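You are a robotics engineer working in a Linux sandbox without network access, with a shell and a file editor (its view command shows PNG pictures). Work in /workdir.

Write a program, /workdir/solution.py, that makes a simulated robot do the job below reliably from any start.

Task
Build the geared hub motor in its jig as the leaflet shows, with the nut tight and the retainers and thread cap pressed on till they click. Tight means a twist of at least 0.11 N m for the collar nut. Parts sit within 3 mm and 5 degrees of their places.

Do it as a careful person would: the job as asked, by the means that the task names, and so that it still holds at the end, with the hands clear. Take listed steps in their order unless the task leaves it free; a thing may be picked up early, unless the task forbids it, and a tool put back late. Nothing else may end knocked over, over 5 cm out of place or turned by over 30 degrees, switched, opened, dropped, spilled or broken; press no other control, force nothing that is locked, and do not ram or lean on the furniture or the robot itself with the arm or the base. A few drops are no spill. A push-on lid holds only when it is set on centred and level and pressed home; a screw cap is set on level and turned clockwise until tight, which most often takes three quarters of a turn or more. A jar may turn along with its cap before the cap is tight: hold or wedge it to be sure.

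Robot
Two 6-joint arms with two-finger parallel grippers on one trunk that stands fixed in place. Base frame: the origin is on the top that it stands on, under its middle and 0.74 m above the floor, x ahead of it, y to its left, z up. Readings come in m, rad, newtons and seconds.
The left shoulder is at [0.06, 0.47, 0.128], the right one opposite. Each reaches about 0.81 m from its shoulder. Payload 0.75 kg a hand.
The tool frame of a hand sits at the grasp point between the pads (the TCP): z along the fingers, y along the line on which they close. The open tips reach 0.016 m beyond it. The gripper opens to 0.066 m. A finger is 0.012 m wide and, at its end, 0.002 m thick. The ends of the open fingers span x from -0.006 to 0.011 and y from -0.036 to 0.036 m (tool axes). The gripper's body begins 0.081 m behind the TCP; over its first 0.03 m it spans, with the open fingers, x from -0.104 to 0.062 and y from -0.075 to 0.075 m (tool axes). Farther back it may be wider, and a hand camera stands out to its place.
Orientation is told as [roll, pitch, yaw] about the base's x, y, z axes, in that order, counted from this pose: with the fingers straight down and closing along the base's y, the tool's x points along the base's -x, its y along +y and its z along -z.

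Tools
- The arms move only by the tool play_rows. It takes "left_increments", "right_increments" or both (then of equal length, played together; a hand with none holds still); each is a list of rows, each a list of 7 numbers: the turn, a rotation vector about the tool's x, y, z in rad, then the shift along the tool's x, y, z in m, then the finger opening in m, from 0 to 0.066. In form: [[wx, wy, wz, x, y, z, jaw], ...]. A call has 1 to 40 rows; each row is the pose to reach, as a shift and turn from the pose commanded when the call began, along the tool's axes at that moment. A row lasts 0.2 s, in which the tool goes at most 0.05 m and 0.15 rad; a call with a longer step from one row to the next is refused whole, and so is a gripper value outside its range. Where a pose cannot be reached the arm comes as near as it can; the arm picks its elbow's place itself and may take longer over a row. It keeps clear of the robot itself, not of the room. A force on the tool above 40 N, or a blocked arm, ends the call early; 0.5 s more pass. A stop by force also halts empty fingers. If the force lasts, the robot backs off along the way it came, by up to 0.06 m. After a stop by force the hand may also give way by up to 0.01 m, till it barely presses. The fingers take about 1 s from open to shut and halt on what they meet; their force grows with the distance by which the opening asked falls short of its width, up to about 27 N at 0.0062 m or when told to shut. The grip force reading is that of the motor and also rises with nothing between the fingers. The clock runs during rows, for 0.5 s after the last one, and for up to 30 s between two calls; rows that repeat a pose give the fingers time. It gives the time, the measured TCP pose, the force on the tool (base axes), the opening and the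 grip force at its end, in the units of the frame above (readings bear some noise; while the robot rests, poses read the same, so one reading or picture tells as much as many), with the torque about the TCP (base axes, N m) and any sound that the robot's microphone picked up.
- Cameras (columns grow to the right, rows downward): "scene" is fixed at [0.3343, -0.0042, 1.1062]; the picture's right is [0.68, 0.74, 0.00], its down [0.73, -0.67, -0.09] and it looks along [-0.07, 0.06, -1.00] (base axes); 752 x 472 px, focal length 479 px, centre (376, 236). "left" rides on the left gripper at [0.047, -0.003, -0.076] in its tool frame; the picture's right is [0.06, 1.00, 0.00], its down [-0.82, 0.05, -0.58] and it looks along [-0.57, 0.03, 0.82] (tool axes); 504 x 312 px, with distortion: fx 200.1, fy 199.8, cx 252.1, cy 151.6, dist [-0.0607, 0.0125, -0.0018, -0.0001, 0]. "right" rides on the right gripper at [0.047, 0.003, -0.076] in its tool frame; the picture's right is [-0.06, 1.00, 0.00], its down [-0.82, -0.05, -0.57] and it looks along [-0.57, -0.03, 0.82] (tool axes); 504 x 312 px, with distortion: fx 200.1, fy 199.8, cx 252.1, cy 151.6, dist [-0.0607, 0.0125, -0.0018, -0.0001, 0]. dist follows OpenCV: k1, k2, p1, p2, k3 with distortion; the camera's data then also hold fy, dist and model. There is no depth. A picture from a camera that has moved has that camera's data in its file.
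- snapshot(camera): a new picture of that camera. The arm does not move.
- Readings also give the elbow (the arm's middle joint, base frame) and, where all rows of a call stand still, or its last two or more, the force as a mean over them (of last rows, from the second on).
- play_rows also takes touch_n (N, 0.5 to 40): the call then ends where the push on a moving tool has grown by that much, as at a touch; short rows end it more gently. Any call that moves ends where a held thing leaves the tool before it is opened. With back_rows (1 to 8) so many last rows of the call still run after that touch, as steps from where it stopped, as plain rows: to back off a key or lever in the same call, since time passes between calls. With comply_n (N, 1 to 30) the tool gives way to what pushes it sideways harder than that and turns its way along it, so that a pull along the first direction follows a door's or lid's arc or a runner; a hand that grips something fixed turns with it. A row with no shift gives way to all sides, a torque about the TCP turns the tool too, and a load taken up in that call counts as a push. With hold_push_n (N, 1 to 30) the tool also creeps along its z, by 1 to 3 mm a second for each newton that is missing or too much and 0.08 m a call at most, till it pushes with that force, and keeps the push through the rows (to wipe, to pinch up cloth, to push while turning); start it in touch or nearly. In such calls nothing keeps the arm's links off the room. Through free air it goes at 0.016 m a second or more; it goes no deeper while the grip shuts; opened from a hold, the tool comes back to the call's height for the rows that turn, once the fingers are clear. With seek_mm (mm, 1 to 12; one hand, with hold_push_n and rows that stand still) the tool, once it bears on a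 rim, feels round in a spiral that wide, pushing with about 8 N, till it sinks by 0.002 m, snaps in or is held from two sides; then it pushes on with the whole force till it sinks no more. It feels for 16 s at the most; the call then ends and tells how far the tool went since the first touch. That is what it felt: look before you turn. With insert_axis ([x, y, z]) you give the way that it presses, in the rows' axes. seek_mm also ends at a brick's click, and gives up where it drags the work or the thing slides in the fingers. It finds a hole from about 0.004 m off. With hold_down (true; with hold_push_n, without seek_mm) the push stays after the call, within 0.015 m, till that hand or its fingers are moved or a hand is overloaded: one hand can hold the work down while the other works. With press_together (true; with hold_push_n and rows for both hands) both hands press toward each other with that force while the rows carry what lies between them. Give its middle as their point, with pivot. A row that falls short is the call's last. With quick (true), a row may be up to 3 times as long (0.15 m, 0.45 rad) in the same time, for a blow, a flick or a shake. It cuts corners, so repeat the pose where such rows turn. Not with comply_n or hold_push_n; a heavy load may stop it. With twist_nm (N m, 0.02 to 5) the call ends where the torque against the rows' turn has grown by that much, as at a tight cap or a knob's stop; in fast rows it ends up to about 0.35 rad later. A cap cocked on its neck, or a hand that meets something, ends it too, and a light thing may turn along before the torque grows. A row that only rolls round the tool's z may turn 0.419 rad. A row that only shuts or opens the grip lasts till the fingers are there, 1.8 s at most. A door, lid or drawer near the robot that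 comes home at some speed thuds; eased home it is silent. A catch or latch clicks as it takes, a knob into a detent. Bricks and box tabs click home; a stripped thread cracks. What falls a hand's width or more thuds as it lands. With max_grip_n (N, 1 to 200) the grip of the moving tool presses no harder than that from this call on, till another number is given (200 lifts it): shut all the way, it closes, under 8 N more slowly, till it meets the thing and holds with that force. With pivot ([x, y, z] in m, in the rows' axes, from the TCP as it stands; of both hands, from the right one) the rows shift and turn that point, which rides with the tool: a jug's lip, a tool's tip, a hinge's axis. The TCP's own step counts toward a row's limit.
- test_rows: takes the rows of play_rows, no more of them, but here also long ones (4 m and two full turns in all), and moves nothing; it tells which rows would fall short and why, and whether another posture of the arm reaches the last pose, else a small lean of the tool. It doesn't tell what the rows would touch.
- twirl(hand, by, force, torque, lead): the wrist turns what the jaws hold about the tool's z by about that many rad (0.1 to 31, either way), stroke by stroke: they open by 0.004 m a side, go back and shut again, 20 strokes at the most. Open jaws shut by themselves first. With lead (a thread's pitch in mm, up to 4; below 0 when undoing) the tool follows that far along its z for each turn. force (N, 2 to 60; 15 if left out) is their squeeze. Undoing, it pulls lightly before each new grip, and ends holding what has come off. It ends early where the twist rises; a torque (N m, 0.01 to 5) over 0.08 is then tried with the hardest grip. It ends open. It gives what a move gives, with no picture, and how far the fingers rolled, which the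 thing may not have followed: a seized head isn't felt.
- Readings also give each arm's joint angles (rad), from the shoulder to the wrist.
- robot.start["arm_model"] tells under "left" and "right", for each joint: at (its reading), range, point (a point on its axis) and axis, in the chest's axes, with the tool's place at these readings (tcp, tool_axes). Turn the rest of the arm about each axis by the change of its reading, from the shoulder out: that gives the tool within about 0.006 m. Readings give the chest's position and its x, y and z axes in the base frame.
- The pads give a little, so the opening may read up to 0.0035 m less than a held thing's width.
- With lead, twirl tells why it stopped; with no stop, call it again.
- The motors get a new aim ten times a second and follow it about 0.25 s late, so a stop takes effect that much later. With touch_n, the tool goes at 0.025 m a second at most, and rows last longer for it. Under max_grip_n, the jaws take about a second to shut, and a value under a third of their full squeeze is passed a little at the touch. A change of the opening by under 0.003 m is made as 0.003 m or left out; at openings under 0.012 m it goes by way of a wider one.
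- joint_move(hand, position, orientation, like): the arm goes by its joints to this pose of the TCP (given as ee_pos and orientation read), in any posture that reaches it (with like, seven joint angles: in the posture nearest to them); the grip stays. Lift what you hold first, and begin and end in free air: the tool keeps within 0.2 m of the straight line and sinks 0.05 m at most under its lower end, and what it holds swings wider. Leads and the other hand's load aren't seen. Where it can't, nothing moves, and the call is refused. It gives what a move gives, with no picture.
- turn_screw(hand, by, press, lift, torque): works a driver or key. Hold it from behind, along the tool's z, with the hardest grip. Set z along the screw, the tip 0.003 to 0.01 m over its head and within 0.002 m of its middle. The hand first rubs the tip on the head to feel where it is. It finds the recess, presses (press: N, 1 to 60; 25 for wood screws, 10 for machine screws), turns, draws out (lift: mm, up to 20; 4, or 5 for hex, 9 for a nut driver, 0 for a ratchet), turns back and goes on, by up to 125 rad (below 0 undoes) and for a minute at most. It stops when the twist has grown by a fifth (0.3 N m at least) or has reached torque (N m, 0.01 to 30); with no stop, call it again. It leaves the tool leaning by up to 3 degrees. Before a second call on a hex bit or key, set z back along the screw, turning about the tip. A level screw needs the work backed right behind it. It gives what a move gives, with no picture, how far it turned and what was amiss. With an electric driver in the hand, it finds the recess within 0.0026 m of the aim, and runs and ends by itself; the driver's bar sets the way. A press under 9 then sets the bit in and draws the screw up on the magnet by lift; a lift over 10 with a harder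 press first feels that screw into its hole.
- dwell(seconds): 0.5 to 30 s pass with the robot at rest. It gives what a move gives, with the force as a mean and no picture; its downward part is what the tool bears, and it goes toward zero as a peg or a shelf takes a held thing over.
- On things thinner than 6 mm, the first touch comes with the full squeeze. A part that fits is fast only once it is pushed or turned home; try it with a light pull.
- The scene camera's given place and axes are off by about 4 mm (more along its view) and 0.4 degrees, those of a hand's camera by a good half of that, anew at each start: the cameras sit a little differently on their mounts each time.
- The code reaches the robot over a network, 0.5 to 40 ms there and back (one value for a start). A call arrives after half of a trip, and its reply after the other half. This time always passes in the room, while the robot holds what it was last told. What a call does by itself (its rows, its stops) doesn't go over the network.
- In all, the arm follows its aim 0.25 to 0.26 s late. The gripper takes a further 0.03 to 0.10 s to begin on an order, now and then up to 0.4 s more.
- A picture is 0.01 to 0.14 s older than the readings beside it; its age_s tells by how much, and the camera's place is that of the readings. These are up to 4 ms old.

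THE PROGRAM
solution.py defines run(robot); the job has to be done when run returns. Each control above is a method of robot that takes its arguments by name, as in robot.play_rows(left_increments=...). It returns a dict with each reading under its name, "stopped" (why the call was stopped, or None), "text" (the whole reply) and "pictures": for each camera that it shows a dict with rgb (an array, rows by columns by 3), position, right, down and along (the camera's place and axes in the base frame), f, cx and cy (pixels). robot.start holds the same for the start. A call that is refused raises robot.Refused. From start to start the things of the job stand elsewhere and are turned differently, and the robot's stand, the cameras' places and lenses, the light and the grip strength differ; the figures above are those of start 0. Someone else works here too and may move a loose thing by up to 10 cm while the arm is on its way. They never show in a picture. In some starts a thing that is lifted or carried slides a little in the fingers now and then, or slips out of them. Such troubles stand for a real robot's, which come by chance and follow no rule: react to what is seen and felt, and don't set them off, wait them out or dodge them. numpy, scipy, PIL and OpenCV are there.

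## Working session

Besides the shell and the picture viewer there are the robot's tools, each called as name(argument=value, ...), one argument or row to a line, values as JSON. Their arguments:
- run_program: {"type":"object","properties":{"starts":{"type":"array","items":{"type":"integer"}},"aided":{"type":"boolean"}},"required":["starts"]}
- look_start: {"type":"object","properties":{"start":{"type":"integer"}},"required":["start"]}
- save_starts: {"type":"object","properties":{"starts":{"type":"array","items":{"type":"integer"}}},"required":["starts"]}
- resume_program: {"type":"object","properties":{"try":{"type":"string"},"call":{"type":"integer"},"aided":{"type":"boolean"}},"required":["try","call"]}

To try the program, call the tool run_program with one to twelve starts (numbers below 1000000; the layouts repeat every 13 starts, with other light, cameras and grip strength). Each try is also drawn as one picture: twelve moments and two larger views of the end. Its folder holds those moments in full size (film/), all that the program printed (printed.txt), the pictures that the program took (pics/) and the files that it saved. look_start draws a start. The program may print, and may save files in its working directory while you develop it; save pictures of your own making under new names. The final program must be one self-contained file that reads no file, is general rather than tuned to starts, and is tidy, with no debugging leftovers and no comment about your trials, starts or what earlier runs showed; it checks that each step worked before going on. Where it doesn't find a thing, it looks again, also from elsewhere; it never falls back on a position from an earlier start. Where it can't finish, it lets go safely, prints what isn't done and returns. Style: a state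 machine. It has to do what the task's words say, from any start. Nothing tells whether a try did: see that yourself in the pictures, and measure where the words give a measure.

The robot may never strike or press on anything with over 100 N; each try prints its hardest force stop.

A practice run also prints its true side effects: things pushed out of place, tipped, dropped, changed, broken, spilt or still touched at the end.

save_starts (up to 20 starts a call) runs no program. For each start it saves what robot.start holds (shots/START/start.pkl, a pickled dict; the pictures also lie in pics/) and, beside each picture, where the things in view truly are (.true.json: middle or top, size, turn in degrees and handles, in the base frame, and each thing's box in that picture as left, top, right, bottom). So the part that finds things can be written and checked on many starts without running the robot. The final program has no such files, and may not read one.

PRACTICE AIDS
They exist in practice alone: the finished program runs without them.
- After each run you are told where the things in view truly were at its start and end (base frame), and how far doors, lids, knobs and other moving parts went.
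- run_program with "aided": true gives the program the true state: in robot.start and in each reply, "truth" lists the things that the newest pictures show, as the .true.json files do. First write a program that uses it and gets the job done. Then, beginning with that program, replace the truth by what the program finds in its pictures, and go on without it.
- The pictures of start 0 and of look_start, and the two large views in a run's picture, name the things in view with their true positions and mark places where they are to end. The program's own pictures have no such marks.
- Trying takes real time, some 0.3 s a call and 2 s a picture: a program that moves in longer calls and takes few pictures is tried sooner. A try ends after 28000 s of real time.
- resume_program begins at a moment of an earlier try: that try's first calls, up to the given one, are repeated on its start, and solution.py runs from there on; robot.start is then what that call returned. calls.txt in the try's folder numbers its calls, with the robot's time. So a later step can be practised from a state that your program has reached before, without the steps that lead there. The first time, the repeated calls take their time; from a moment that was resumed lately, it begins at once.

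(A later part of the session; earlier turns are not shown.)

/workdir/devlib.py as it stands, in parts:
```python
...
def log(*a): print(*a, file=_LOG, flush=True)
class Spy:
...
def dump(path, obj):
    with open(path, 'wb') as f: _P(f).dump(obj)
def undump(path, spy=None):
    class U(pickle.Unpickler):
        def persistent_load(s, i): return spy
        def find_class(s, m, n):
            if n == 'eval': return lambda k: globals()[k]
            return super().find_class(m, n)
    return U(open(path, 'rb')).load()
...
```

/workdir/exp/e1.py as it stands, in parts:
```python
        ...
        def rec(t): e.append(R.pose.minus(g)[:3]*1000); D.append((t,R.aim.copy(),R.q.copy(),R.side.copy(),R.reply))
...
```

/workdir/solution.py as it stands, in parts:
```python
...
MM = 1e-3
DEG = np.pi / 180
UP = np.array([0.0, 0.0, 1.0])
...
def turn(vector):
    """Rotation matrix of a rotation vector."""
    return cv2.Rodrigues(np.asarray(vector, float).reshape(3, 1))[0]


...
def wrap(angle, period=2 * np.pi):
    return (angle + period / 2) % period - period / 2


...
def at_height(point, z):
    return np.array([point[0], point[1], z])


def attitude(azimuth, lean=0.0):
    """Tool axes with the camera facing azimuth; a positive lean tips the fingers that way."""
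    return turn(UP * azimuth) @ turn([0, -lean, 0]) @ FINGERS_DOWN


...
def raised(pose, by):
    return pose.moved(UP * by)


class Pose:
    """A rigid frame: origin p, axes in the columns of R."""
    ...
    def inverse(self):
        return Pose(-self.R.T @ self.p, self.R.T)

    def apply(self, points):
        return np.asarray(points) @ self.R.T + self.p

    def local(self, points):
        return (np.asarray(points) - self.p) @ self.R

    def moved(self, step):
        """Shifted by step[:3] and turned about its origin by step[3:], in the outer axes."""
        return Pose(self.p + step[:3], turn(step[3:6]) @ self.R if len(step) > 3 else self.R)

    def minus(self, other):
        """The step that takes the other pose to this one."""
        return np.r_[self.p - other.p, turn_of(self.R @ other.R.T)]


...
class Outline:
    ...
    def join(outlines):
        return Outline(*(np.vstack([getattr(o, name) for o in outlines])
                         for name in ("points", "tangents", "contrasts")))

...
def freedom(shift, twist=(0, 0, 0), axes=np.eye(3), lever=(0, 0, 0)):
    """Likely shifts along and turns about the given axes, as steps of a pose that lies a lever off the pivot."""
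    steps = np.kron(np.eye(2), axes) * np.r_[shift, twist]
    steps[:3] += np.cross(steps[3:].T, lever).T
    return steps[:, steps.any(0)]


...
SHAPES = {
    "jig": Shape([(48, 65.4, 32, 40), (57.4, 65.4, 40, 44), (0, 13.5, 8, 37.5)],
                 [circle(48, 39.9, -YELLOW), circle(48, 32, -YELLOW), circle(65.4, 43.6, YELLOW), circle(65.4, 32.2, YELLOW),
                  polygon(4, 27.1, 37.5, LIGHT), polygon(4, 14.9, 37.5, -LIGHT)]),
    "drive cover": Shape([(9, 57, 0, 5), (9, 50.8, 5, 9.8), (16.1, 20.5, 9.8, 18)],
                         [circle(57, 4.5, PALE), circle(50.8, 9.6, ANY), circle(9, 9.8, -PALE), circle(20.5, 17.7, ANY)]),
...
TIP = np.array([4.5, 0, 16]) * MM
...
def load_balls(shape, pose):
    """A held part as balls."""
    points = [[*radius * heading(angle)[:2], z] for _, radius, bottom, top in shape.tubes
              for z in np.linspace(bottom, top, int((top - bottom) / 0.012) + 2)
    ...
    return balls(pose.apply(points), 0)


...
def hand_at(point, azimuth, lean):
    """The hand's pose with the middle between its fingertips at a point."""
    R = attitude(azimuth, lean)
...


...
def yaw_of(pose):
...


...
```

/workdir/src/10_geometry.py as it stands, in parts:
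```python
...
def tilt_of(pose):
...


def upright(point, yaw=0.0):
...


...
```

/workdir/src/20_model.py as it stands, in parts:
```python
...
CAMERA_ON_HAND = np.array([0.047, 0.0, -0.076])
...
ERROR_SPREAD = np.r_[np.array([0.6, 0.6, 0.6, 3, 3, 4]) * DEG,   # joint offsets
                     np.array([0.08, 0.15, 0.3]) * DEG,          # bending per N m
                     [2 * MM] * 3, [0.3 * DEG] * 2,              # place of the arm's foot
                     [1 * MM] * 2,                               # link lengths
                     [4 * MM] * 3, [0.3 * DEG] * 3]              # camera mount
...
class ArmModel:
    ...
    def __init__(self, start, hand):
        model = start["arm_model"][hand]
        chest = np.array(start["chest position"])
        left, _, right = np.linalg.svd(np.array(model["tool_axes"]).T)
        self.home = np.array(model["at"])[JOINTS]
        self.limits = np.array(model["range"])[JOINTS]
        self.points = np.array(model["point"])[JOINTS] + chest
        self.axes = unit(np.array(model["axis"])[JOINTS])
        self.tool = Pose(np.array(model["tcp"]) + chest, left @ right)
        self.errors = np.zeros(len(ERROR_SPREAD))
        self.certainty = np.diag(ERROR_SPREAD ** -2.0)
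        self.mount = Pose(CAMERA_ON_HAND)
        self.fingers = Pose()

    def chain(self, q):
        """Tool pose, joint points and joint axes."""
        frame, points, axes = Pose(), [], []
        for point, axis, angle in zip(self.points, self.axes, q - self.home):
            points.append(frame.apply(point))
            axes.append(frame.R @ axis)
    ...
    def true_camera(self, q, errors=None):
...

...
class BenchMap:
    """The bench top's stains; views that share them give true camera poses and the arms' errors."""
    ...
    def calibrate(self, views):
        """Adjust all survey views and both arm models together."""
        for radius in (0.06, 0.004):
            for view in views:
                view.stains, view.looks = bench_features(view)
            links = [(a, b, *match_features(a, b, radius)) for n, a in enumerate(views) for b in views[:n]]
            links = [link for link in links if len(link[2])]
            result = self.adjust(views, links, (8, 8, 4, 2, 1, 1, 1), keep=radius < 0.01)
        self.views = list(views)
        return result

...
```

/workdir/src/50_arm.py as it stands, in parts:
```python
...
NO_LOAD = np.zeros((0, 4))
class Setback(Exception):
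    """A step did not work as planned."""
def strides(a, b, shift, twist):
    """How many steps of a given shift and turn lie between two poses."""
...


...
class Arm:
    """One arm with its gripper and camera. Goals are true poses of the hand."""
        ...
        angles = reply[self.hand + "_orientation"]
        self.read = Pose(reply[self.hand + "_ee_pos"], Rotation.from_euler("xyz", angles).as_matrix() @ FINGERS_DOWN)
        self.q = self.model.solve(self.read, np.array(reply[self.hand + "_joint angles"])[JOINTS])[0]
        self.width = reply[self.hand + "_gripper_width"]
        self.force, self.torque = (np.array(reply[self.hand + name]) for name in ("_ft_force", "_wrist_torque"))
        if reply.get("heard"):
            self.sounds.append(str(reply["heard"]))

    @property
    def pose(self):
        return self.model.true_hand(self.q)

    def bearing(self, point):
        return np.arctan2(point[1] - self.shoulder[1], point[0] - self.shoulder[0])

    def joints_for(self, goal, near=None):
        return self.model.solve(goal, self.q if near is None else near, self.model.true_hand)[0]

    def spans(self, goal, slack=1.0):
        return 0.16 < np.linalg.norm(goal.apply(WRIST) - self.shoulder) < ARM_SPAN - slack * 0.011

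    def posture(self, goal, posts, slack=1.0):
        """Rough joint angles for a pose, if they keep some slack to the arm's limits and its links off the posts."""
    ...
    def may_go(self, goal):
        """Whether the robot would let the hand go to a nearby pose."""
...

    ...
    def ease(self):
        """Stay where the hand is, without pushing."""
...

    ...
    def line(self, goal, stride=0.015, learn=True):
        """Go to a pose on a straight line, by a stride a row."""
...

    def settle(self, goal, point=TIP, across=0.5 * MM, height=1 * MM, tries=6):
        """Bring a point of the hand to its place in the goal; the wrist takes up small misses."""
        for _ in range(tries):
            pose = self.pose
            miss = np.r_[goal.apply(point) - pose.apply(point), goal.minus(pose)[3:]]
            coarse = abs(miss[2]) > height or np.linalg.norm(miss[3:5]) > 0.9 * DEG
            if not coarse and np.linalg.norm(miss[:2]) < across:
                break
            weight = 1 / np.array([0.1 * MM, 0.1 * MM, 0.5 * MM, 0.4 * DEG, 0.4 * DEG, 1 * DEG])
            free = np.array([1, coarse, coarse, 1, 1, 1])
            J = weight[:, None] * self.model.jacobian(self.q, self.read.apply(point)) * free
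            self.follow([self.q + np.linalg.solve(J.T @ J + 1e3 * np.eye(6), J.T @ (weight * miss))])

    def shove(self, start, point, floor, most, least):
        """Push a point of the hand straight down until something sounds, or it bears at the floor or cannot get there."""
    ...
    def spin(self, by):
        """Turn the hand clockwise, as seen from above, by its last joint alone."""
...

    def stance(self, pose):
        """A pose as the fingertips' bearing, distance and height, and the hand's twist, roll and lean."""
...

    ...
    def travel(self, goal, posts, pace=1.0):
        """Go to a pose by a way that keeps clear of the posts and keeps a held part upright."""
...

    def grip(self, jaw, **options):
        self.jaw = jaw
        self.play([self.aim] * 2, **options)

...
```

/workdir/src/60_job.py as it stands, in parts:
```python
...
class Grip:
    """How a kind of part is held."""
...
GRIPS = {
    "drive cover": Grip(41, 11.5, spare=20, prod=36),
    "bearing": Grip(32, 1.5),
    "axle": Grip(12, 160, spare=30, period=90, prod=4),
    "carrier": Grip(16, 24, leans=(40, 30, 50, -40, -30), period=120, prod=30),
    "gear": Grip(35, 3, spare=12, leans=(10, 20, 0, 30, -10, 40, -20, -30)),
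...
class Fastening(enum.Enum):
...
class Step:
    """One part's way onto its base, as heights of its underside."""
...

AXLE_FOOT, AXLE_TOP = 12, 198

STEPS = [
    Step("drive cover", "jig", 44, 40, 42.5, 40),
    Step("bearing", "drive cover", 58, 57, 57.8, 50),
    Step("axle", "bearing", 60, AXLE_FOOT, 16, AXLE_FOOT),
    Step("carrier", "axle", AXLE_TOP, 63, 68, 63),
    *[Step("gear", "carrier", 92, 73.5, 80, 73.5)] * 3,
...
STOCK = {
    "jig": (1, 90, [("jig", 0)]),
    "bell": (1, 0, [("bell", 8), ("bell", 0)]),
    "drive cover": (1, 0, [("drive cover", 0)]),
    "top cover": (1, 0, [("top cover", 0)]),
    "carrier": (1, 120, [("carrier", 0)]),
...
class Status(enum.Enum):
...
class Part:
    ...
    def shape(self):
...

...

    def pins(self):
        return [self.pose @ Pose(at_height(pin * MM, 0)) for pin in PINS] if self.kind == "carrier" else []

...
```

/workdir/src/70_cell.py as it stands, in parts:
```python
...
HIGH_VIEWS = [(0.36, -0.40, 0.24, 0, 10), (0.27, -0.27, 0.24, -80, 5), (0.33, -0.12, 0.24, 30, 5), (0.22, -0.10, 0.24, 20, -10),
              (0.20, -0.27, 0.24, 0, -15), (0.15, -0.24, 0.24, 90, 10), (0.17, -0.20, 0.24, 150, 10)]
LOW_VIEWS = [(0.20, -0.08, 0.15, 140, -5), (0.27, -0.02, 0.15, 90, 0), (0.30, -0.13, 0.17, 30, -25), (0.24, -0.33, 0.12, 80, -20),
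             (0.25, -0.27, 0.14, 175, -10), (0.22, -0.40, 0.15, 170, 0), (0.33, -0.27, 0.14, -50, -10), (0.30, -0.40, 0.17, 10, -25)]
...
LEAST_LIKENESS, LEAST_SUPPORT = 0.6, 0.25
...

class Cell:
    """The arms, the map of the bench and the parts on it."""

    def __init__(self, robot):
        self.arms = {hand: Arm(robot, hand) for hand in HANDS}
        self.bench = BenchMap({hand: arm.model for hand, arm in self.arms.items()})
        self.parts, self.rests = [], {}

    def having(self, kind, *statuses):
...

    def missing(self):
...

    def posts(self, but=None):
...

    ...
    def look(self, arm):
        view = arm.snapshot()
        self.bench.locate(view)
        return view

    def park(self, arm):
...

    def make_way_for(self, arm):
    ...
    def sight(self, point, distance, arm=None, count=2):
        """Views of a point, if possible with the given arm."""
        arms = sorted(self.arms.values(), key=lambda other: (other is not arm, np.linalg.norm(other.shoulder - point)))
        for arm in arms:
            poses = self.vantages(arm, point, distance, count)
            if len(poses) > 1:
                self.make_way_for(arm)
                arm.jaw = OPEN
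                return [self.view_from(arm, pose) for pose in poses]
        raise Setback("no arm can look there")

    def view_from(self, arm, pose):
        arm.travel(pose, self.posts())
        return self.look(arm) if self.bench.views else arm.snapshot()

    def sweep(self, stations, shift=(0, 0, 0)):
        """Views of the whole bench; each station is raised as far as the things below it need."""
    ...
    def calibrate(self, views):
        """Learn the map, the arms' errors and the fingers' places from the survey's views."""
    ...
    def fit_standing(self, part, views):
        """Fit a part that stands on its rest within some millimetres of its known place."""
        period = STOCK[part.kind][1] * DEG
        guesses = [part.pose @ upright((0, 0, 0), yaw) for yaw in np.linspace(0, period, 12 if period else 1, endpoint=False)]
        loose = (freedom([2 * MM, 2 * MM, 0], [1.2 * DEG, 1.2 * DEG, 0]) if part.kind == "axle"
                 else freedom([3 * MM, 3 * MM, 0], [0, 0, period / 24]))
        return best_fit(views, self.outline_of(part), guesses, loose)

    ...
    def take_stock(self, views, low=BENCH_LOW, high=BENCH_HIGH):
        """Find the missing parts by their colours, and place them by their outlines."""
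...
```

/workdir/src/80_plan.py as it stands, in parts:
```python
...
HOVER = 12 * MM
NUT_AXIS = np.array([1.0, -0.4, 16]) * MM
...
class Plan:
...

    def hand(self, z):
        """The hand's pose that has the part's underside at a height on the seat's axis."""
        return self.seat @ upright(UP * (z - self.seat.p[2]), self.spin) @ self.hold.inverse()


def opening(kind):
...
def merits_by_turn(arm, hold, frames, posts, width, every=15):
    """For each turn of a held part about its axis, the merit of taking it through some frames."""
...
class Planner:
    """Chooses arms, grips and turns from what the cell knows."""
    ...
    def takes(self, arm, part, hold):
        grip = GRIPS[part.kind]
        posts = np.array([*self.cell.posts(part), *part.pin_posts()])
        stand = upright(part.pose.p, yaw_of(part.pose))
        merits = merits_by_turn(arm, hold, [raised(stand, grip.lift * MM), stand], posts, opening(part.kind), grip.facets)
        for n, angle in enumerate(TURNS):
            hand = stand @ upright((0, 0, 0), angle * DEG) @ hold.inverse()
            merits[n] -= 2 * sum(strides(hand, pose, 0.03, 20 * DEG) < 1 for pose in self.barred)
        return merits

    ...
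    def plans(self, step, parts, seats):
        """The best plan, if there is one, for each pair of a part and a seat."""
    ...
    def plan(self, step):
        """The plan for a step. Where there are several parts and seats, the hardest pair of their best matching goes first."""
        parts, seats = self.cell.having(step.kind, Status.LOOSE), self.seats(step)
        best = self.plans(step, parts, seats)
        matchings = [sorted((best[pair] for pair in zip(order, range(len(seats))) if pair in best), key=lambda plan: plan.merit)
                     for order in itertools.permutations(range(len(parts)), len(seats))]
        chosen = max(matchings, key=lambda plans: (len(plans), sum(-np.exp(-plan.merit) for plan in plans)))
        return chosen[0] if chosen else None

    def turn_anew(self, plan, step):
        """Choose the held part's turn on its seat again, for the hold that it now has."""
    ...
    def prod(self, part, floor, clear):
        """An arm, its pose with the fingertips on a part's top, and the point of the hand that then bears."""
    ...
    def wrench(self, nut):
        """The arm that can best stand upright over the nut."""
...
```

```bash
cd /workdir && python - <<'E'
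p='/workdir/src/80_plan.py'; s=open(p).read()
s=s.replace('''        best = self.plans(step, parts, seats)
        matchings = [sorted((best[pair] for pair in zip(order, range(len(seats))) if pair in best), key=lambda plan: plan.merit)
                     for order in itertools.permutations(range(len(parts)), len(seats))]
''','''        best = self.plans(step, parts, seats)
        places = np.arange(max(len(parts), len(seats))) % len(seats)
        matchings = [sorted((best[pair] for pair in enumerate(order) if pair in best), key=lambda plan: plan.merit)
                     for order in itertools.permutations(places)]
''')
s=s.replace('''        stand = upright(part.pose.p, yaw_of(part.pose))
        merits = merits_by_turn(arm, hold, [raised(stand, grip.lift * MM), stand], posts''','''        merits = merits_by_turn(arm, hold, [raised(part.stand, grip.lift * MM), part.stand], posts''').replace("hand = stand @ upright","hand = part.stand @ upright")
s=s.replace('''    def hand(self, z):''','''    @property
    def grasp(self):
        return self.part.stand @ self.hold.inverse()

    def hand(self, z):''')
open(p,'w').write(s)
p='/workdir/src/60_job.py'; s=open(p).read()
s=s.replace('"bearing": Grip(32, 1.5),','"bearing": Grip(32, 2.5),').replace('Step("bearing", "drive cover", 58, 57, 57.8, 50)','Step("bearing", "drive cover", 58, 57, 59.5, 50)')
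s=s.replace('''    def pins(self):''','''    @property
    def stand(self):
        """The part's pose, set upright about the place where it is gripped."""
        rise = UP * GRIPS[self.kind].height * MM
        return upright(self.pose.apply(rise) - rise, yaw_of(self.pose))

    def pins(self):''')
s=s.replace("AXLE_FOOT, AXLE_TOP = 12, 198","AXLE_FOOT, AXLE_TOP = 12, 198\nTHREAD_PITCH = 1.2 * MM\nTIGHT = 0.19")
open(p,'w').write(s)
p='/workdir/src/20_model.py'; s=open(p).read()
s=s.replace('''        self.errors = np.zeros(len(ERROR_SPREAD))
        self.certainty = np.diag(ERROR_SPREAD ** -2.0)
        self.mount = Pose(CAMERA_ON_HAND)
        self.fingers = Pose()
''','''        self.mount = Pose(CAMERA_ON_HAND)
        self.fingers = Pose()
        self.forget()

    def forget(self):
        self.errors = np.zeros(len(ERROR_SPREAD))
        self.certainty = np.diag(ERROR_SPREAD ** -2.0)
''')
s=s.replace('''        """Adjust all survey views and both arm models together."""
''','''        """Adjust all survey views and both arm models together."""
        for model in self.models.values():
            model.forget()
''')
open(p,'w').write(s)
p='/workdir/src/50_arm.py'; s=open(p).read()
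s=s.replace('''    def grip(self, jaw, **options):
        self.jaw = jaw
        self.play([self.aim] * 2, **options)''','''    def grip(self, jaw, force=200):
        self.jaw = jaw
        self.play([self.aim] * 2, max_grip_n=force)''')
s=s.replace('''    def settle(self, goal''','''    def rise(self, by):
        self.line(raised(self.pose, by), 0.01, learn=False)

    def settle(self, goal''')
open(p,'w').write(s)
p='/workdir/src/70_cell.py'; s=open(p).read()
s=s.replace('''                return [self.view_from(arm, pose) for pose in poses]
        raise Setback("no arm can look there")

    def view_from(self, arm, pose):
        arm.travel(pose, self.posts())
        return self.look(arm) if self.bench.views else arm.snapshot()

    def sweep(self, stations, shift=(0, 0, 0)):''','''                return [self.view_from(arm, pose) for pose in poses]
        raise Setback("no arm can look there")

    def view_from(self, arm, pose):
        arm.travel(pose, self.posts())
        return self.look(arm)

    def sweep(self, stations, shift=(0, 0, 0)):''')
s=s.replace('''        view = arm.snapshot()
        self.bench.locate(view)
''','''        view = arm.snapshot()
        if self.bench.views:
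            self.bench.locate(view)
''')
s=s.replace("for yaw in np.linspace(0, period, 12 if period else 1, endpoint=False)]","for yaw in np.unique(np.arange(-6, 6) * period / 12)]")
s+='''
    def recount(self, views):
        self.parts, self.rests = [], {}
        self.take_stock(views)

    # ---- following the parts

    def fit_held(self, part, hand, view):
        """Fit a part that hangs in the fingers, where it may have swung or slid."""
        offset = GRIPS[part.kind].offset > 0
        lever = part.pose.p - hand.apply(TIP - [0, 0, 0.004])
        outline = part.shape.outline
        kept = best_fit([view], outline, [part.pose], freedom([0.5 * MM, 0.2 * MM, 0.5 * MM], [(1 + 2 * offset) * DEG, 3 * DEG, 1 * DEG], hand.R, lever))
        slid = best_fit([view], outline, [part.pose], freedom([3 * MM, 0.2 * MM, 3 * MM], [(1 + 2 * offset) * DEG, 8 * DEG, 1 * DEG], hand.R, lever), 3000)
        return slid if slid.support > kept.support + 0.1 else kept

    def follow(self, parts, views, loose):
        """Fit parts that move as one, and move them if the views support it."""
        fit = best_fit(views, self.outline_of(*parts), [parts[0].pose], loose)
        if fit.support > LEAST_SUPPORT:
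            change = fit.pose @ parts[0].pose.inverse()
            for part in parts:
                part.pose = change @ part.pose
        return fit

    def follow_axle(self, views):
        """The axle has some play in the jig, and all that is on it leans with it."""
        for axle in self.having("axle", Status.FITTED):
            before = axle.pose
            self.follow([axle], views, freedom([0.3 * MM, 0.3 * MM, 0], [0.6 * DEG, 0.6 * DEG, 0]))
            for part in self.parts:
                if part.status is Status.FITTED and part is not axle and part.pose.p[2] > 0.06:
                    part.pose = axle.pose @ before.inverse() @ part.pose

    def follow_carrier(self, views):
        """The carrier turns freely on the axle, with all that is on its pins."""
        parts = [part for kind in ("carrier", "gear", "retainer") for part in self.having(kind, Status.FITTED)]
        self.follow(parts, views, freedom([0.7 * MM, 0.7 * MM, 0], [0, 0, 5 * DEG]))
'''
open(p,'w').write(s)
E
cat > src/90_machine.py <<'E'


# ---------------------------------------------------------------- the state machine

class State(enum.Enum):
    SURVEY = enum.auto()
    CHOOSE = enum.auto()
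    SEARCH = enum.auto()
    REACH = enum.auto()
    GRASP = enum.auto()
    CARRY = enum.auto()
    ALIGN = enum.auto()
    INSERT = enum.auto()
    RELEASE = enum.auto()
    CHECK = enum.auto()
    PRESS = enum.auto()
    TIGHTEN = enum.auto()
    RECOVER = enum.auto()
    FINISH = enum.auto()


# How often a state may be entered for one step.
PATIENCE = {State.SURVEY: 3, State.SEARCH: 8, State.ALIGN: 24, State.INSERT: 16, State.PRESS: 4, State.TIGHTEN: 4}
USUAL_PATIENCE = 14
# What is tried, one after the other, when a part will not go in: a shift (mm) and a turn (degrees).
NUDGES = [(0, 0, 0), (0, 0, 0), (1.5, 0, 5), (-1.5, 0, -5), (0, 1.5, 10), (0, -1.5, -10),
          (2, 2, 15), (-2, -2, -15), (2, -2, 3), (-2, 2, -3)]
SEAT_TOLERANCE, TILT_TOLERANCE = 2.2 * MM, 4 * DEG
STROKE = 240 * DEG


class Builder:
    """Takes the steps of the leaflet in their order. Each state is a method that returns the next one."""

    def __init__(self, robot):
        self.robot = robot
        self.cell = Cell(robot)
        self.planner = Planner(self.cell)
        self.state, self.done, self.trouble = State.SURVEY, 0, None
        self.begin_step()

    def begin_step(self):
        self.visits = dict.fromkeys(State, 0)
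        self.plan, self.last_seen, self.fastened = None, None, False
        self.searches, self.nudges, self.height = 0, 0, 0.0
        for arm in self.cell.arms.values():
            arm.sounds.clear()

    def run(self):
        while self.state is not State.FINISH:
            self.visits[self.state] += 1
            if self.visits[self.state] > PATIENCE.get(self.state, USUAL_PATIENCE):
                self.trouble = self.trouble or f"too many tries to {self.state.name.lower()}"
                break
            try:
                self.state = getattr(self, self.state.name.lower())()
            except (Setback, self.robot.Refused) as trouble:
                self.state, self.trouble = State.RECOVER, str(trouble)
        self.finish()

    @property
    def step(self):
        return STEPS[self.done]

    @property
    def arm(self):
        return self.plan.arm

    @property
    def part(self):
        return self.plan.part

    # ---- finding the parts

    def survey(self):
        """Look over the bench from above, then from lower down between the things, and learn the arms' errors on the way."""
        cell = self.cell
        shift = np.array([0.015, 0, 0.01]) * (self.visits[State.SURVEY] - 1)
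        views = cell.sweep(HIGH_VIEWS, shift)
        cell.calibrate(views)
        cell.recount(views)
        if not {"axle", "bell", "shell"} & set(cell.missing()):
            views += cell.sweep(LOW_VIEWS, shift)
            cell.calibrate(views)
            cell.recount(views)
        return State.SURVEY if {"jig", "axle", "bell", "shell"} & set(cell.missing()) else State.CHOOSE

    def choose(self):
        if self.done == len(STEPS):
            return State.FINISH
        if self.step.kind in self.cell.missing():
            return State.SEARCH
        self.plan = self.planner.plan(self.step)
        if self.plan is None:
            raise Setback(f"no arm can take the {self.step.kind} to its seat")
        return State.REACH

    def search(self):
        """Look for a missing part: round the place where it was last seen, then all over the bench."""
        cell, point = self.cell, self.last_seen
        self.searches += 1
        if point is not None and self.searches == 1:
            cell.take_stock(cell.sight(at_height(point, 0), 0.27, count=3), point[:2] - 0.16, point[:2] + 0.16)
        else:
            cell.take_stock(cell.sweep(LOW_VIEWS if self.searches % 2 else HIGH_VIEWS, np.array([0.005, 0, 0]) * self.searches))
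        return State.CHOOSE

    def lose_part(self):
        self.trouble = f"the {self.part.kind} was not where it should be"
        self.cell.parts.remove(self.part)
        self.last_seen, self.searches, self.plan = self.part.pose.p, 0, None
        return State.SEARCH

    # ---- taking a part

    def reach(self):
        """Bring the open hand over the part, and see whether it is still there."""
        arm, part, grasp = self.arm, self.part, self.plan.grasp
        self.cell.make_way_for(arm)
        arm.jaw = opening(part.kind)
        arm.travel(grasp.moved(GRIPS[part.kind].lift * MM * (UP - at_height(grasp.R[:, 2], 0))), self.cell.posts())
        fit = self.cell.fit_standing(part, [self.cell.look(arm)])
        if fit.support < LEAST_SUPPORT:
            return self.lose_part()
        part.pose = fit.pose
        if strides(grasp, self.plan.grasp, 5 * MM, 8 * DEG) > 1:
            return State.CHOOSE
        if not arm.may_go(self.plan.grasp):
            self.planner.barred.append(self.plan.grasp)
            return State.CHOOSE
        return State.GRASP

    def grasp(self):
        arm, part, grip, goal = self.arm, self.part, GRIPS[self.part.kind], self.plan.grasp
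        above = raised(goal, part.shape.height - grip.height * MM + 6 * MM)
        arm.line(above)
        arm.settle(above, across=1 * MM, height=2 * MM)
        arm.line(goal, 0.006)
        if arm.pose.p[2] - goal.p[2] > 4.5 * MM:
            raise Setback(f"the fingers met something on their way to the {part.kind}")
        arm.settle(goal, across=0.7 * MM)
        arm.grip(0.0, grip.force)
        if not self.holding():
            raise Setback(f"the fingers did not get the {part.kind}")
        view = self.cell.look(arm)
        self.cell.follow([part], [view], standing_freedom(part.kind, 2 * MM))
        hold = (view.pose @ arm.model.fingers).inverse() @ part.pose
        if not grip.offset:
            hold.p[1] -= hold.apply(UP * grip.height * MM)[1]
        self.plan.hold, part.status = hold, Status.HELD
        arm.line(raised(arm.pose, grip.lift * MM), 0.008)
        self.nudges = 0
        return State.CARRY

    def holding(self):
        return self.arm.jaw == 0 and abs(self.arm.width - GRIPS[self.part.kind].width * MM) < 4 * MM

    def carried(self):
        """Where the part is, as far as the hand can tell."""
        return self.arm.pose @ self.plan.hold

    def look_at_hold(self):
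        """Measure how the part sits in the fingers."""
        arm, part = self.arm, self.part
        if not self.holding():
            raise Setback(f"the {part.kind} has left the fingers")
        view = self.cell.look(arm)
        hand = view.pose @ arm.model.fingers
        part.pose = hand @ self.plan.hold
        fit = self.cell.fit_held(part, hand, view)
        if fit.support > LEAST_SUPPORT:
            part.pose, self.plan.hold = fit.pose, hand.inverse() @ fit.pose
        arm.load = load_balls(part.shape, self.plan.hold)

    # ---- fitting a part

    def carry(self):
        self.look_at_hold()
        if not self.planner.turn_anew(self.plan, self.step):
            raise Setback(f"the {self.part.kind} cannot be fitted as it is held")
        self.height = self.step.entry * MM
        self.arm.travel(self.plan.hand(self.height + HOVER), self.cell.posts(), 0.7)
        return State.ALIGN

    def nudged(self, z):
        x, y, twist = NUDGES[self.nudges % len(NUDGES)]
        return self.plan.hand(z, twist * DEG).moved(np.array([x, y, 0]) * MM)

    def align(self):
        """Bring the part level and centred just over where it has to go in."""
        arm = self.arm
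        self.look_at_hold()
        near = self.nudged(self.height + 4 * MM)
        if tilt_of(self.plan.seat.inverse() @ self.carried()) > 2.5 * DEG and self.visits[State.ALIGN] % 3:
            arm.line(raised(near, 6 * MM), 0.005)
            return State.ALIGN
        arm.line(near, 0.004)
        arm.settle(near, self.plan.hold.p, height=2 * MM)
        return State.INSERT

    def insert(self):
        """Lower the part by short steps until it is down or stops."""
        step, start = self.step, self.height
        lowest = step.let_go * MM - 2.5 * MM
        for depth in itertools.chain((2 * MM, 6 * MM), itertools.count(10 * MM, 8 * MM)):
            target = max(start - depth, lowest)
            self.arm.line(self.nudged(target), 0.003, learn=False)
            z = self.carried().p[2]
            if target == lowest or z - target > (3.5 if depth < 11 * MM else 6) * MM:
                break
        if z < step.started * MM:
            return State.RELEASE
        self.trouble = f"the {step.kind} would not go in"
        self.nudges, self.height = self.nudges + 1, min(z, step.entry * MM)
        self.arm.line(self.nudged(z + 7 * MM), 0.004, learn=False)
        return State.ALIGN

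    def release(self):
        arm, part = self.arm, self.part
        part.pose = self.carried()
        arm.ease()
        part.status, arm.load = Status.FITTED, NO_LOAD
        arm.grip(opening(part.kind))
        arm.line(self.plan.hand(self.step.entry * MM + HOVER), 0.012, learn=False)
        return State.CHECK

    def check(self):
        """See how the part sits, and where the next one has to go."""
        cell, step, part = self.cell, self.step, self.part
        following = STEPS[min(self.done + 1, len(STEPS) - 1)]
        self.fastened |= any("snap" in sound for arm in cell.arms.values() for sound in arm.sounds)
        secured = self.fastened or step.fastening is Fastening.NONE
        seat = self.plan.seat @ upright((0, 0, 0), yaw_of(part.pose) - yaw_of(self.plan.seat))
        top = min(part.top[2], seat.p[2] + part.shape.height) if part.kind == "shell" else part.top[2]
        highest = AXLE_TOP * MM if following.base == "axle" and secured else top
        middle = at_height(cell.having("jig")[0].pose.p, (top + highest) / 2)
        views = cell.sight(middle, 0.135 + max(highest - middle[2], 0), self.arm)
        left_at, part.pose = part.pose.p[2], seat
        if part.kind != "axle":
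            part.pose = seat @ Pose(UP * (left_at - seat.p[2]))
            cell.follow_axle(views)
        if step.base == "carrier":
            cell.follow_carrier(views)
        guesses = [part.pose, part.pose @ Pose(UP * (step.seat * MM - part.pose.p[2]))]
        period = STOCK[part.kind][1]
        fit = best_fit(views, cell.outline_of(part), guesses,
                       freedom([1 * MM, 1 * MM, 2 * MM], [1 * DEG, 1 * DEG, min(period / 6, 5) * DEG]))
        if fit.support < LEAST_SUPPORT:
            return self.lose_part()
        part.pose = fit.pose
        proud = part.pose.p[2] - step.seat * MM
        if step.fastening is Fastening.THREAD and not secured:
            return State.TIGHTEN
        if not secured or proud > SEAT_TOLERANCE or tilt_of(part.pose) > TILT_TOLERANCE:
            self.trouble = f"the {part.kind} would not go home"
            return State.PRESS
        part.pose = upright(at_height(part.pose.p, step.seat * MM), yaw_of(part.pose))
        if part.kind == "axle":
            part.pose = raised(fit.pose, -proud)
        self.done, self.trouble = self.done + 1, None
        self.begin_step()
        return State.CHOOSE

    def press(self):
        """Push the part home with the fingertips."""
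        step, part = self.step, self.part
        floor = step.seat * MM + part.shape.height
        clear = max(part.top[2] + 0.015, step.entry * MM + HOVER)
        arm, touch, point = self.planner.prod(part, floor, clear)
        self.plan.arm = arm
        self.cell.make_way_for(arm)
        arm.jaw = GRIPS[part.kind].prod * MM
        arm.travel(raised(touch, clear - part.top[2]), self.cell.posts())
        self.cell.look(arm)
        arm.line(raised(touch, 7 * MM), 0.006)
        arm.settle(raised(touch, 4 * MM), point, across=0.6 * MM, height=2 * MM)
        arm.line(touch, 0.003, learn=False)
        most = 24 + 4 * self.visits[State.PRESS]
        arm.shove(touch, point, floor, min(most, 33), most if step.fastening is Fastening.CLICK else 14)
        part.pose = raised(part.pose, arm.pose.apply(point)[2] - part.top[2])
        arm.line(raised(touch, clear - touch.apply(point)[2]), 0.012, learn=False)
        return State.CHECK

    def tighten(self):
        """Turn the nut down stroke by stroke with an upright hand, until the twist says that it is tight."""
        nut, seat = self.part, self.step.seat * MM
        arm = self.plan.arm = self.planner.wrench(nut)
        self.cell.make_way_for(arm)
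        arm.jaw = opening("nut")
        azimuth = arm.bearing(nut.top) + STROKE / 2
        azimuth += wrap(yaw_of(nut.pose) - azimuth, 60 * DEG)
        arm.travel(hand_at(at_height(nut.top, AXLE_TOP * MM + 0.016), attitude(azimuth), NUT_AXIS), self.cell.posts())
        self.cell.follow([nut], [self.cell.look(arm)], freedom([1 * MM, 1 * MM, 0.5 * MM], [0, 0, 12 * DEG]))
        azimuth += wrap(yaw_of(nut.pose) - azimuth, 60 * DEG)
        for stroke in range(13):
            goal = hand_at(nut.pose.p + UP * 5.5 * MM, attitude(azimuth), NUT_AXIS)
            if stroke == 0:
                arm.line(goal, 0.005)
            arm.settle(goal, NUT_AXIS, across=1 * MM, height=1.2 * MM, tries=3)
            arm.grip(0.0)
            if not self.holding():
                raise Setback("the fingers did not get the nut by its flats")
            turned = self.stroke(nut.pose.p[2] - seat > 3 * MM)
            nut.pose = upright(at_height(nut.pose.p, max(seat, nut.pose.p[2] - THREAD_PITCH * turned / (2 * np.pi))), yaw_of(nut.pose) - turned)
            arm.grip(opening("nut"))
            if self.fastened:
                break
            azimuth += wrap(yaw_of(nut.pose) - azimuth, 60 * DEG)
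            arm.spin(-turned)
        arm.rise(0.035)
        return State.CHECK

    def stroke(self, running_free):
        """One clockwise stroke; the steps get shorter as the twist grows."""
        arm, turned, twist = self.arm, 0.0, 0.0
        while turned < STROKE - 1 * DEG or twist > 0.1 and turned < STROKE + 30 * DEG:
            by = (6 if twist > 0.1 else 120 if running_free else 20) * DEG
            arm.spin(by)
            turned, twist = turned + by, arm.torque[2]
            if twist > TIGHT:
                arm.play([arm.aim] * 4)
                if arm.torque[2] > TIGHT - 0.02:
                    self.fastened = True
                    arm.spin(-2 * DEG)
                    break
        return turned

    # ---- when something goes wrong

    def recover(self):
        """Back off, and go on from what the hand has."""
        if not self.cell.bench.views or self.plan is None:
            return State.CHOOSE if self.cell.having("jig") else State.SURVEY
        arm, part = self.arm, self.part
        if part.status is Status.HELD:
            part.pose = self.carried()
            guided = np.linalg.norm(self.plan.seat.local(part.pose.p)[:2]) < 6 * MM
            if self.holding():
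                arm.rise(0.008)
                self.height = min(part.pose.p[2], self.step.entry * MM)
                return State.ALIGN if guided else State.CARRY
            arm.load = NO_LOAD
            if guided:
                return State.RELEASE
            arm.rise(0.02)
            return self.lose_part()
        if arm.jaw == 0 and arm.width > 2 * MM:
            arm.grip(opening(part.kind))
        arm.rise(0.03)
        return State.CHECK if part.status is Status.FITTED else State.CHOOSE

    def finish(self):
        """Clear the hands away, and say what is not done."""
        for arm in sorted(self.cell.arms.values(), key=lambda arm: abs(arm.pose.p[1])):
            try:
                self.cell.park(arm)
            except (Setback, self.robot.Refused) as trouble:
                print(f"The {arm.hand} arm could not be parked: {trouble}")
        if self.done < len(STEPS):
            print(f"Stopped: {self.trouble}. Not fitted: {', '.join(step.kind for step in STEPS[self.done:])}.")
        else:
            print("The hub motor is built.")


def run(robot):
    Builder(robot).run()
E
python - <<'E'
p='/workdir/src/80_plan.py'; s=open(p).read()
s=s.replace("def hand(self, z):","def hand(self, z, twist=0.0):").replace("upright(UP * (z - self.seat.p[2]), self.spin)","upright(UP * (z - self.seat.p[2]), self.spin + twist)")
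open(p,'w').write(s)
p='/workdir/src/70_cell.py'; s=open(p).read()
s=s.replace('''        loose = (freedom([2 * MM, 2 * MM, 0], [1.2 * DEG, 1.2 * DEG, 0]) if part.kind == "axle"
                 else freedom([3 * MM, 3 * MM, 0], [0, 0, period / 24]))
        return best_fit(views, self.outline_of(part), guesses, loose)''','''        return best_fit(views, self.outline_of(part), guesses, standing_freedom(part.kind, 3 * MM))''')
s=s.replace('''class Cell:''','''def standing_freedom(kind, shift):
    """How a part that stands on its rest may differ from a guess; the axle leans in its holder."""
    if kind == "axle":
        return freedom([shift / 2, shift / 2, 0], [1 * DEG, 1 * DEG, 0])
    return freedom([shift, shift, 0], [0, 0, STOCK[kind][1] / 24 * DEG])


class Cell:''')
open(p,'w').write(s)
E
cat > exp/trace.py <<'E'


# ---- development harness: logging, tiles, checkpoints
NAMES={'drive cover':'drive cover','sealed bearing':'bearing','long axle':'axle','planet carrier':'carrier','planet gear':'gear','rotor bell':'bell','small stator':'stator','hub shell':'shell','top cover':'top cover','dust seal':'seal','brass spacer':'spacer','thick washer':'washer','gear retainer':'retainer','collar nut':'nut','thread cap':'cap'}
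class T: B=None; map=None; shots=[]; events=[]; t0=time.time(); fits=[]; last=None
def to_map(p):
    if T.map is None: return np.array(p,float)
    return T.map.apply(p)
def truth_of(view,kind,near):
    c=[t for t in getattr(view,'truth',None) or [] if NAMES.get(t['name'])==kind]
    if not c: return None
    return min(c,key=lambda t:np.linalg.norm(to_map(t['centre'])-near))
_snap=Arm.snapshot
def snapshot(self):
    v=_snap(self); v.truth=self.robot.rec[-1][2].get('truth'); v.n=self.robot.n; T.last=v; return v
Arm.snapshot=snapshot
_locate=BenchMap.locate
def locate(self,view):
    before=view.pose; r=_locate(self,view)
    log('    look',view.hand,'#%d'%view.n,'n%d'%r[0],'jump',view.pose.minus(before)[:3]*1000,'left',view.pose.minus(self.models[view.hand].true_camera(view.q))[:3]*1000); return r
BenchMap.locate=locate
_outline_of=Cell.outline_of
def outline_of(self,*parts):
    f=_outline_of(self,*parts); f.kind=parts[0].kind; return f
Cell.outline_of=outline_of
_best=best_fit
def best_fit(views,outline_of,guesses,loose,tries=600):
    fit=_best(views,outline_of,guesses,loose,tries); B=T.B
    if B.state in (State.SURVEY,) or not views: return fit
    kind=getattr(outline_of,'kind',None) or [k for k,s in SHAPES.items() if s is outline_of.__self__][0]
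    sh=SHAPES[kind]; c=fit.pose.apply(UP*sh.height/2); t=truth_of(views[-1],kind,c); g=min(guesses,key=lambda g:np.linalg.norm(fit.pose.minus(g)*[1,1,1,.01,.01,.01])); d=fit.pose.minus(g)
    log('    fit',kind,'s%.2f'%fit.support,'n%d'%fit.count,'at',np.round(fit.pose.p*1000,1),'d',np.round(d[:3]*1000,1),np.round(d[3:]/DEG,1),'tilt %.1f'%(tilt_of(fit.pose)/DEG),'' if t is None else 'ERR %s tilt %s'%(np.round((c-to_map(t['centre']))*1000,1),t['tilt']))
    T.fits.append(dict(step=B.done,state=B.state.name,kind=kind,pose=fit.pose,guess=g,support=fit.support,views=[v.n for v in views],truth=t and dict(t,centre=to_map(t['centre'])),tries=tries,hand=views[0].pose@B.cell.arms[views[0].hand].model.fingers))
    for v in views:
        if not any(v is s for s in T.shots): T.shots.append(v)
    return fit
_play=Arm.play
def play(self,aims,**k):
    n=len(self.sounds)
    try: _play(self,aims,**k)
    finally:
        B=T.B; txt=''
        if B.plan is not None and B.plan.arm is self and B.state.name in ('GRASP','ALIGN','INSERT','RELEASE','PRESS','TIGHTEN','RECOVER'):
            if B.part.status is Status.HELD: h=B.carried(); txt='part %s tilt %.1f'%(np.round(B.plan.seat.local(h.p)*[1e3,1e3,0]+[0,0,h.p[2]*1e3],1),tilt_of(B.plan.seat.inverse()@h)/DEG)
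            else: p=self.pose.apply(TIP); txt='tip %s'%np.round((p-at_height(B.part.pose.p,0))*1e3,1)
            log('      %d'%self.robot.n,txt,'F',self.force,'T %.2f'%self.torque[2],'w %.1f'%(self.width*1e3),self.sounds[n:] or '')
        elif self.sounds[n:]: log('      heard',self.sounds[n:])
Arm.play=play
def wrapped(name):
    f=getattr(Builder,name)
    def g(self):
        if name=='choose' and self.visits[State.CHOOSE]==1: checkpoint(self)
        log(name.upper(),self.done,STEPS[min(self.done,len(STEPS)-1)].kind,'call',self.robot.n,'t %.0f'%self.robot.rec[-1][2].get('time_s',0) if self.robot.rec else '','real %.0f'%(time.time()-T.t0))
        try: r=f(self)
        except (Setback,self.robot.Refused) as e:
            log('  SETBACK',e); T.events.append('%d%s:%s'%(self.done,name[:4],str(e)[-45:])); raise
        if name=='survey': after_survey(self)
        if name=='choose' and r is State.REACH:
            p=self.plan; a=p.arm.stance(p.grasp); b=p.arm.stance(p.hand(p.seat.p[2])); log('  plan',p.arm.hand,'m%.1f'%p.merit,'at',np.round(p.part.pose.p*1e3),'lean %.0f twist %.0f -> %.0f'%(a[5]/DEG,a[3]/DEG,b[3]/DEG))
        if r is State.SEARCH and name!='choose' or (name,r)==('insert',State.ALIGN) or name=='search' or (name=='press' and self.visits[State.PRESS]>1): T.events.append('%d%s'%(self.done,name[:4]))
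        if name=='search': log('  missing',self.cell.missing(),'truth',[(t['name'],t['centre'],t['tilt']) for t in (T.last.truth or []) if NAMES.get(t['name'])==self.step.kind])
        return r
    setattr(Builder,name,g)
for _s in State:
    wrapped(_s.name.lower())
def after_survey(B):
    tr={}
    for name,k,o in B.robot.rec:
        for t in o.get('truth') or []: tr[t['name'],round(t['centre'][0],2),round(t['centre'][1],2)]=t
    log('  parts',[(p.kind,*np.round(p.pose.p[:2]*1e3).astype(int).tolist()) for p in B.cell.parts],'missing',B.cell.missing())
    pairs=[(t['centre'][:2],p.pose.p[:2]) for t in tr.values() for p in B.cell.having(NAMES.get(t['name'])) if np.linalg.norm(p.pose.p[:2]-t['centre'][:2])<.018 and p.kind not in('axle','shell')]
    if len(pairs)>4:
        a,b=np.array(pairs).transpose(1,0,2); ca,cb=a.mean(0),b.mean(0); a0,b0=a-ca,b-cb; ang=np.arctan2((a0[:,0]*b0[:,1]-a0[:,1]*b0[:,0]).sum(),(a0*b0).sum()); R=turn(UP*ang); sc=np.linalg.norm(b0)/np.linalg.norm(a0); R[:2]*=sc
        T.map=Pose(np.r_[cb,0]-R@np.r_[ca,0],R); log('  map',T.map.p*1e3,ang/DEG,'scale %.4f'%sc,'rms',np.std(T.map.apply(np.c_[a,0*a[:,0]])[:,:2]-b)*1e3)
def slim(v):
    v=copy.copy(v); v.blurred=None; return v
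def checkpoint(B):
    full=B.cell.bench.views; B.cell.bench.views=[slim(v) for v in full]
    for v in B.cell.bench.views: v.rgb=v.covered=None; v.looks=v.looks.astype(np.float32)
    dump('ck%02d.pkl'%B.done,(B,B.robot.n,T.map)); B.cell.bench.views=full
def save_shots():
    out={}
    for v in T.shots:
        w=slim(v); w.rgb=cv2.imencode('.png',v.rgb)[1]; w.covered=cv2.imencode('.png',v.covered)[1]; w.stains=w.looks=None; out[v.n]=w
    dump('fits.pkl',(T.fits,out))
RESUME=None; UNTIL=99
def run(robot):
    robot=Spy(robot)
    try:
        if RESUME:
            B,robot.n,T.map=undump(RESUME,robot); B.visits[State.CHOOSE]=0
            for a in B.cell.arms.values(): assert np.abs(np.array(robot.start[a.hand+'_ee_pos'])-a.read.p).max()<.004,'replay diverged'
        else: B=Builder(robot)
        T.B=B; del STEPS[UNTIL:]; B.run()
    except Exception:
        import traceback; print(traceback.format_exc()[-500:]); log(traceback.format_exc())
    save_shots(); print('calls',robot.n,'real %.0f'%(time.time()-T.t0),' '.join(T.events)[-600:])
E
cat > build.py <<'E'
import sys,glob
src=''.join(open(p).read() for p in sorted(glob.glob('/workdir/src/[1-9]*.py')))
if len(sys.argv)>1: src+=open('/workdir/devlib.py').read()+open('/workdir/exp/trace.py').read()+'\n'+'\n'.join(a for a in sys.argv[2:])+'\n'
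compile(src,'solution.py','exec'); open('/workdir/solution.py','w').write(src); print(len(src.splitlines()),'lines')
E
python build.py dev && python -m pyflakes solution.py 2>/dev/null | head; df -h /workdir | tail -1; du -sh runs
```

```text
2248 lines
/dev/vda        252G  3.9G   78G   5% /
1.8G	runs
```

run_program(
  starts=[0,4,9],
  aided=true,
)

```text
start 0: the program ran to its end; ended at 1278 s after 650 calls; force stops 0; side effects: none; picture: runs/044_start0/film.png
truly, at the start (base frame, m): drive cover middle [0.31, -0.119, 0.009], turned 90.0 degrees; sealed bearing middle [0.157, -0.111, 0.005], turned 121.0 degrees; long axle middle [0.065, -0.235, 0.101], turned 90.0 degrees; planet carrier middle [0.295, -0.278, 0.019], turned 61.0 degrees; planet gear middle [0.158, -0.186, 0.006], turned 77.0 degrees; planet gear middle [0.198, -0.254, 0.006], turned 71.0 degrees; planet gear middle [0.101, -0.345, 0.006], turned 58.0 degrees; rotor bell middle [0.065, -0.15, 0.034], turned 90.0 degrees; small stator middle [0.3, 0.19, 0.019], turned 85.0 degrees; hub shell middle [0.013, 0.153, 0.046], turned 70.0 degrees; top cover middle [0.309, 0.307, 0.008], turned 93.0 degrees; sealed bearing middle [0.178, 0.17, 0.005], turned 122.0 degrees; dust seal middle [0.206, 0.344, 0.005], turned 107.0 degrees; brass spacer middle [0.208, 0.233, 0.007], turned 60.0 degrees; thick washer middle [0.2, 0.425, 0.016], turned 90.0 degrees; gear retainer middle [0.272, 0.124, 0.005], turned 80.0 degrees
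truly, at the end (base frame, m): drive cover middle [0.17, 0.04, 0.049], turned 105.0 degrees; long axle middle [0.169, 0.04, 0.105], turned 94.0 degrees; planet carrier middle [0.17, 0.04, 0.082], turned -40.0 degrees; planet gear middle [0.14, 0.046, 0.079], turned -115.0 degrees; planet gear middle [0.189, 0.063, 0.079], turned -2.0 degrees; planet gear middle [0.18, 0.012, 0.079], turned -117.0 degrees; rotor bell middle [0.065, -0.15, 0.034], turned 90.0 degrees; small stator middle [0.3, 0.19, 0.019], turned 85.0 degrees; hub shell middle [0.013, 0.153, 0.046], turned 70.0 degrees; top cover middle [0.309, 0.307, 0.008], turned 93.0 degrees; sealed bearing middle [0.178, 0.17, 0.005], turned 122.0 degrees; dust seal middle [0.206, 0.344, 0.005], turned 107.0 degrees; brass spacer middle [0.208, 0.233, 0.007], turned 60.0 degrees; thick washer middle [0.2, 0.425, 0.016], turned 90.0 degrees; gear retainer middle [0.272, 0.124, 0.005], turned 80.0 degrees; gear retainer middle [0.142, 0.046, 0.092], turned 139.0 degrees
Stopped: the retainer was not where it should be. Not fitted: retainer, retainer, bell, stator, shell, top cover, bearing, seal, spacer, washer, nut, cap.
calls 650 real 1450 7pres 8chec 8sear 8sear 8sear 8sear 8sear 8sear 8sear 8sear

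start 4: the program ran to its end; ended at 374 s after 205 calls; force stops 1, the hardest at 43 N; side effects: none; picture: runs/044_start4/film.png
truly, at the start (base frame, m): drive cover middle [0.329, -0.217, 0.009], turned 87.0 degrees; sealed bearing middle [0.236, -0.151, 0.005], turned 96.0 degrees; long axle middle [0.115, -0.285, 0.101], turned 90.0 degrees; planet carrier middle [0.343, -0.372, 0.019], turned 64.0 degrees; planet gear middle [0.22, -0.225, 0.006], turned 122.0 degrees; planet gear middle [0.228, -0.288, 0.006], turned 83.0 degrees; planet gear middle [0.169, -0.387, 0.006], turned 82.0 degrees; rotor bell middle [0.115, -0.2, 0.034], turned 90.0 degrees; small stator middle [0.352, 0.104, 0.019], turned 89.0 degrees; hub shell middle [0.062, 0.16, 0.046], turned 95.0 degrees; top cover middle [0.351, 0.282, 0.008], turned 102.0 degrees; sealed bearing middle [0.269, 0.111, 0.005], turned 87.0 degrees; dust seal middle [0.105, 0.3, 0.005], turned 91.0 degrees; brass spacer middle [0.204, 0.165, 0.007], turned 83.0 degrees; thick washer middle [0.25, 0.375, 0.016], turned 90.0 degrees; gear retainer middle [0.332, -0.094, 0.005], turned 76.0 degrees
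truly, at the end (base frame, m): drive cover middle [0.22, -0.009, 0.049], turned 116.0 degrees; sealed bearing middle [0.22, -0.01, 0.058], turned 112.0 degrees; long axle middle [0.115, -0.285, 0.101], turned 90.0 degrees; planet carrier middle [0.343, -0.372, 0.019], turned 64.0 degrees; planet gear middle [0.22, -0.225, 0.006], turned 122.0 degrees; planet gear middle [0.228, -0.288, 0.006], turned 83.0 degrees; planet gear middle [0.169, -0.387, 0.006], turned 82.0 degrees; rotor bell middle [0.115, -0.2, 0.034], turned 90.0 degrees; small stator middle [0.352, 0.104, 0.019], turned 89.0 degrees; hub shell middle [0.062, 0.16, 0.046], turned 95.0 degrees; top cover middle [0.351, 0.282, 0.008], turned 102.0 degrees; sealed bearing middle [0.269, 0.111, 0.005], turned 87.0 degrees; brass spacer middle [0.204, 0.165, 0.007], turned 83.0 degrees; thick washer middle [0.25, 0.375, 0.016], turned 90.0 degrees; gear retainer middle [0.332, -0.094, 0.005], turned 76.0 degrees; gear retainer middle [0.401, -0.057, 0.005], turned 120.0 degrees
Stopped: the bearing would not go home. Not fitted: bearing, axle, carrier, gear, gear, gear, retainer, retainer, retainer, bell, stator, shell, top cover, bearing, seal, spacer, washer, nut, cap.
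calls 205 real 420 1pres:); the commanded pose is now the measured one 1pres 1pres

start 9: the program ran to its end; ended at 380 s after 196 calls; force stops 1, the hardest at 40 N; side effects: none; picture: runs/044_start9/film.png
truly, at the start (base frame, m): drive cover middle [0.295, -0.217, 0.009], turned 94.0 degrees; sealed bearing middle [0.186, -0.222, 0.005], turned 97.0 degrees; long axle middle [0.065, -0.335, 0.101], turned 90.0 degrees; planet carrier middle [0.28, -0.354, 0.019], turned 99.0 degrees; planet gear middle [0.179, -0.289, 0.006], turned 96.0 degrees; planet gear middle [0.157, -0.346, 0.006], turned 79.0 degrees; planet gear middle [0.266, -0.453, 0.006], turned 57.0 degrees; rotor bell middle [0.065, -0.25, 0.034], turned 90.0 degrees; small stator middle [0.284, 0.085, 0.019], turned 86.0 degrees; hub shell middle [0.033, 0.14, 0.046], turned 89.0 degrees; top cover middle [0.304, 0.206, 0.008], turned 92.0 degrees; sealed bearing middle [0.169, 0.126, 0.005], turned 114.0 degrees; dust seal middle [0.162, 0.214, 0.005], turned 122.0 degrees; brass spacer middle [0.071, 0.27, 0.007], turned 105.0 degrees; gear retainer middle [0.304, -0.12, 0.005], turned 127.0 degrees; gear retainer middle [0.186, -0.172, 0.005], turned 99.0 degrees
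truly, at the end (base frame, m): drive cover middle [0.17, -0.06, 0.049], turned 124.0 degrees; sealed bearing middle [0.186, -0.222, 0.005], turned 97.0 degrees; long axle middle [0.065, -0.335, 0.101], turned 90.0 degrees; planet carrier middle [0.28, -0.354, 0.019], turned 99.0 degrees; planet gear middle [0.179, -0.289, 0.006], turned 96.0 degrees; planet gear middle [0.157, -0.346, 0.006], turned 79.0 degrees; planet gear middle [0.266, -0.453, 0.006], turned 57.0 degrees; rotor bell middle [0.065, -0.25, 0.034], turned 90.0 degrees; small stator middle [0.284, 0.085, 0.019], turned 86.0 degrees; hub shell middle [0.033, 0.14, 0.046], turned 89.0 degrees; top cover middle [0.304, 0.206, 0.008], turned 92.0 degrees; sealed bearing middle [0.17, -0.06, 0.058], turned 84.0 degrees; dust seal middle [0.162, 0.214, 0.005], turned 122.0 degrees; brass spacer middle [0.071, 0.27, 0.007], turned 105.0 degrees; thick washer middle [0.2, 0.325, 0.016], turned 90.0 degrees; gear retainer middle [0.304, -0.12, 0.005], turned 127.0 degrees
Stopped: the bearing would not go home. Not fitted: bearing, axle, carrier, gear, gear, gear, retainer, retainer, retainer, bell, stator, shell, top cover, bearing, seal, spacer, washer, nut, cap.
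calls 196 real 431 1pres 1pres:); the commanded pose is now the measured one 1pres
```

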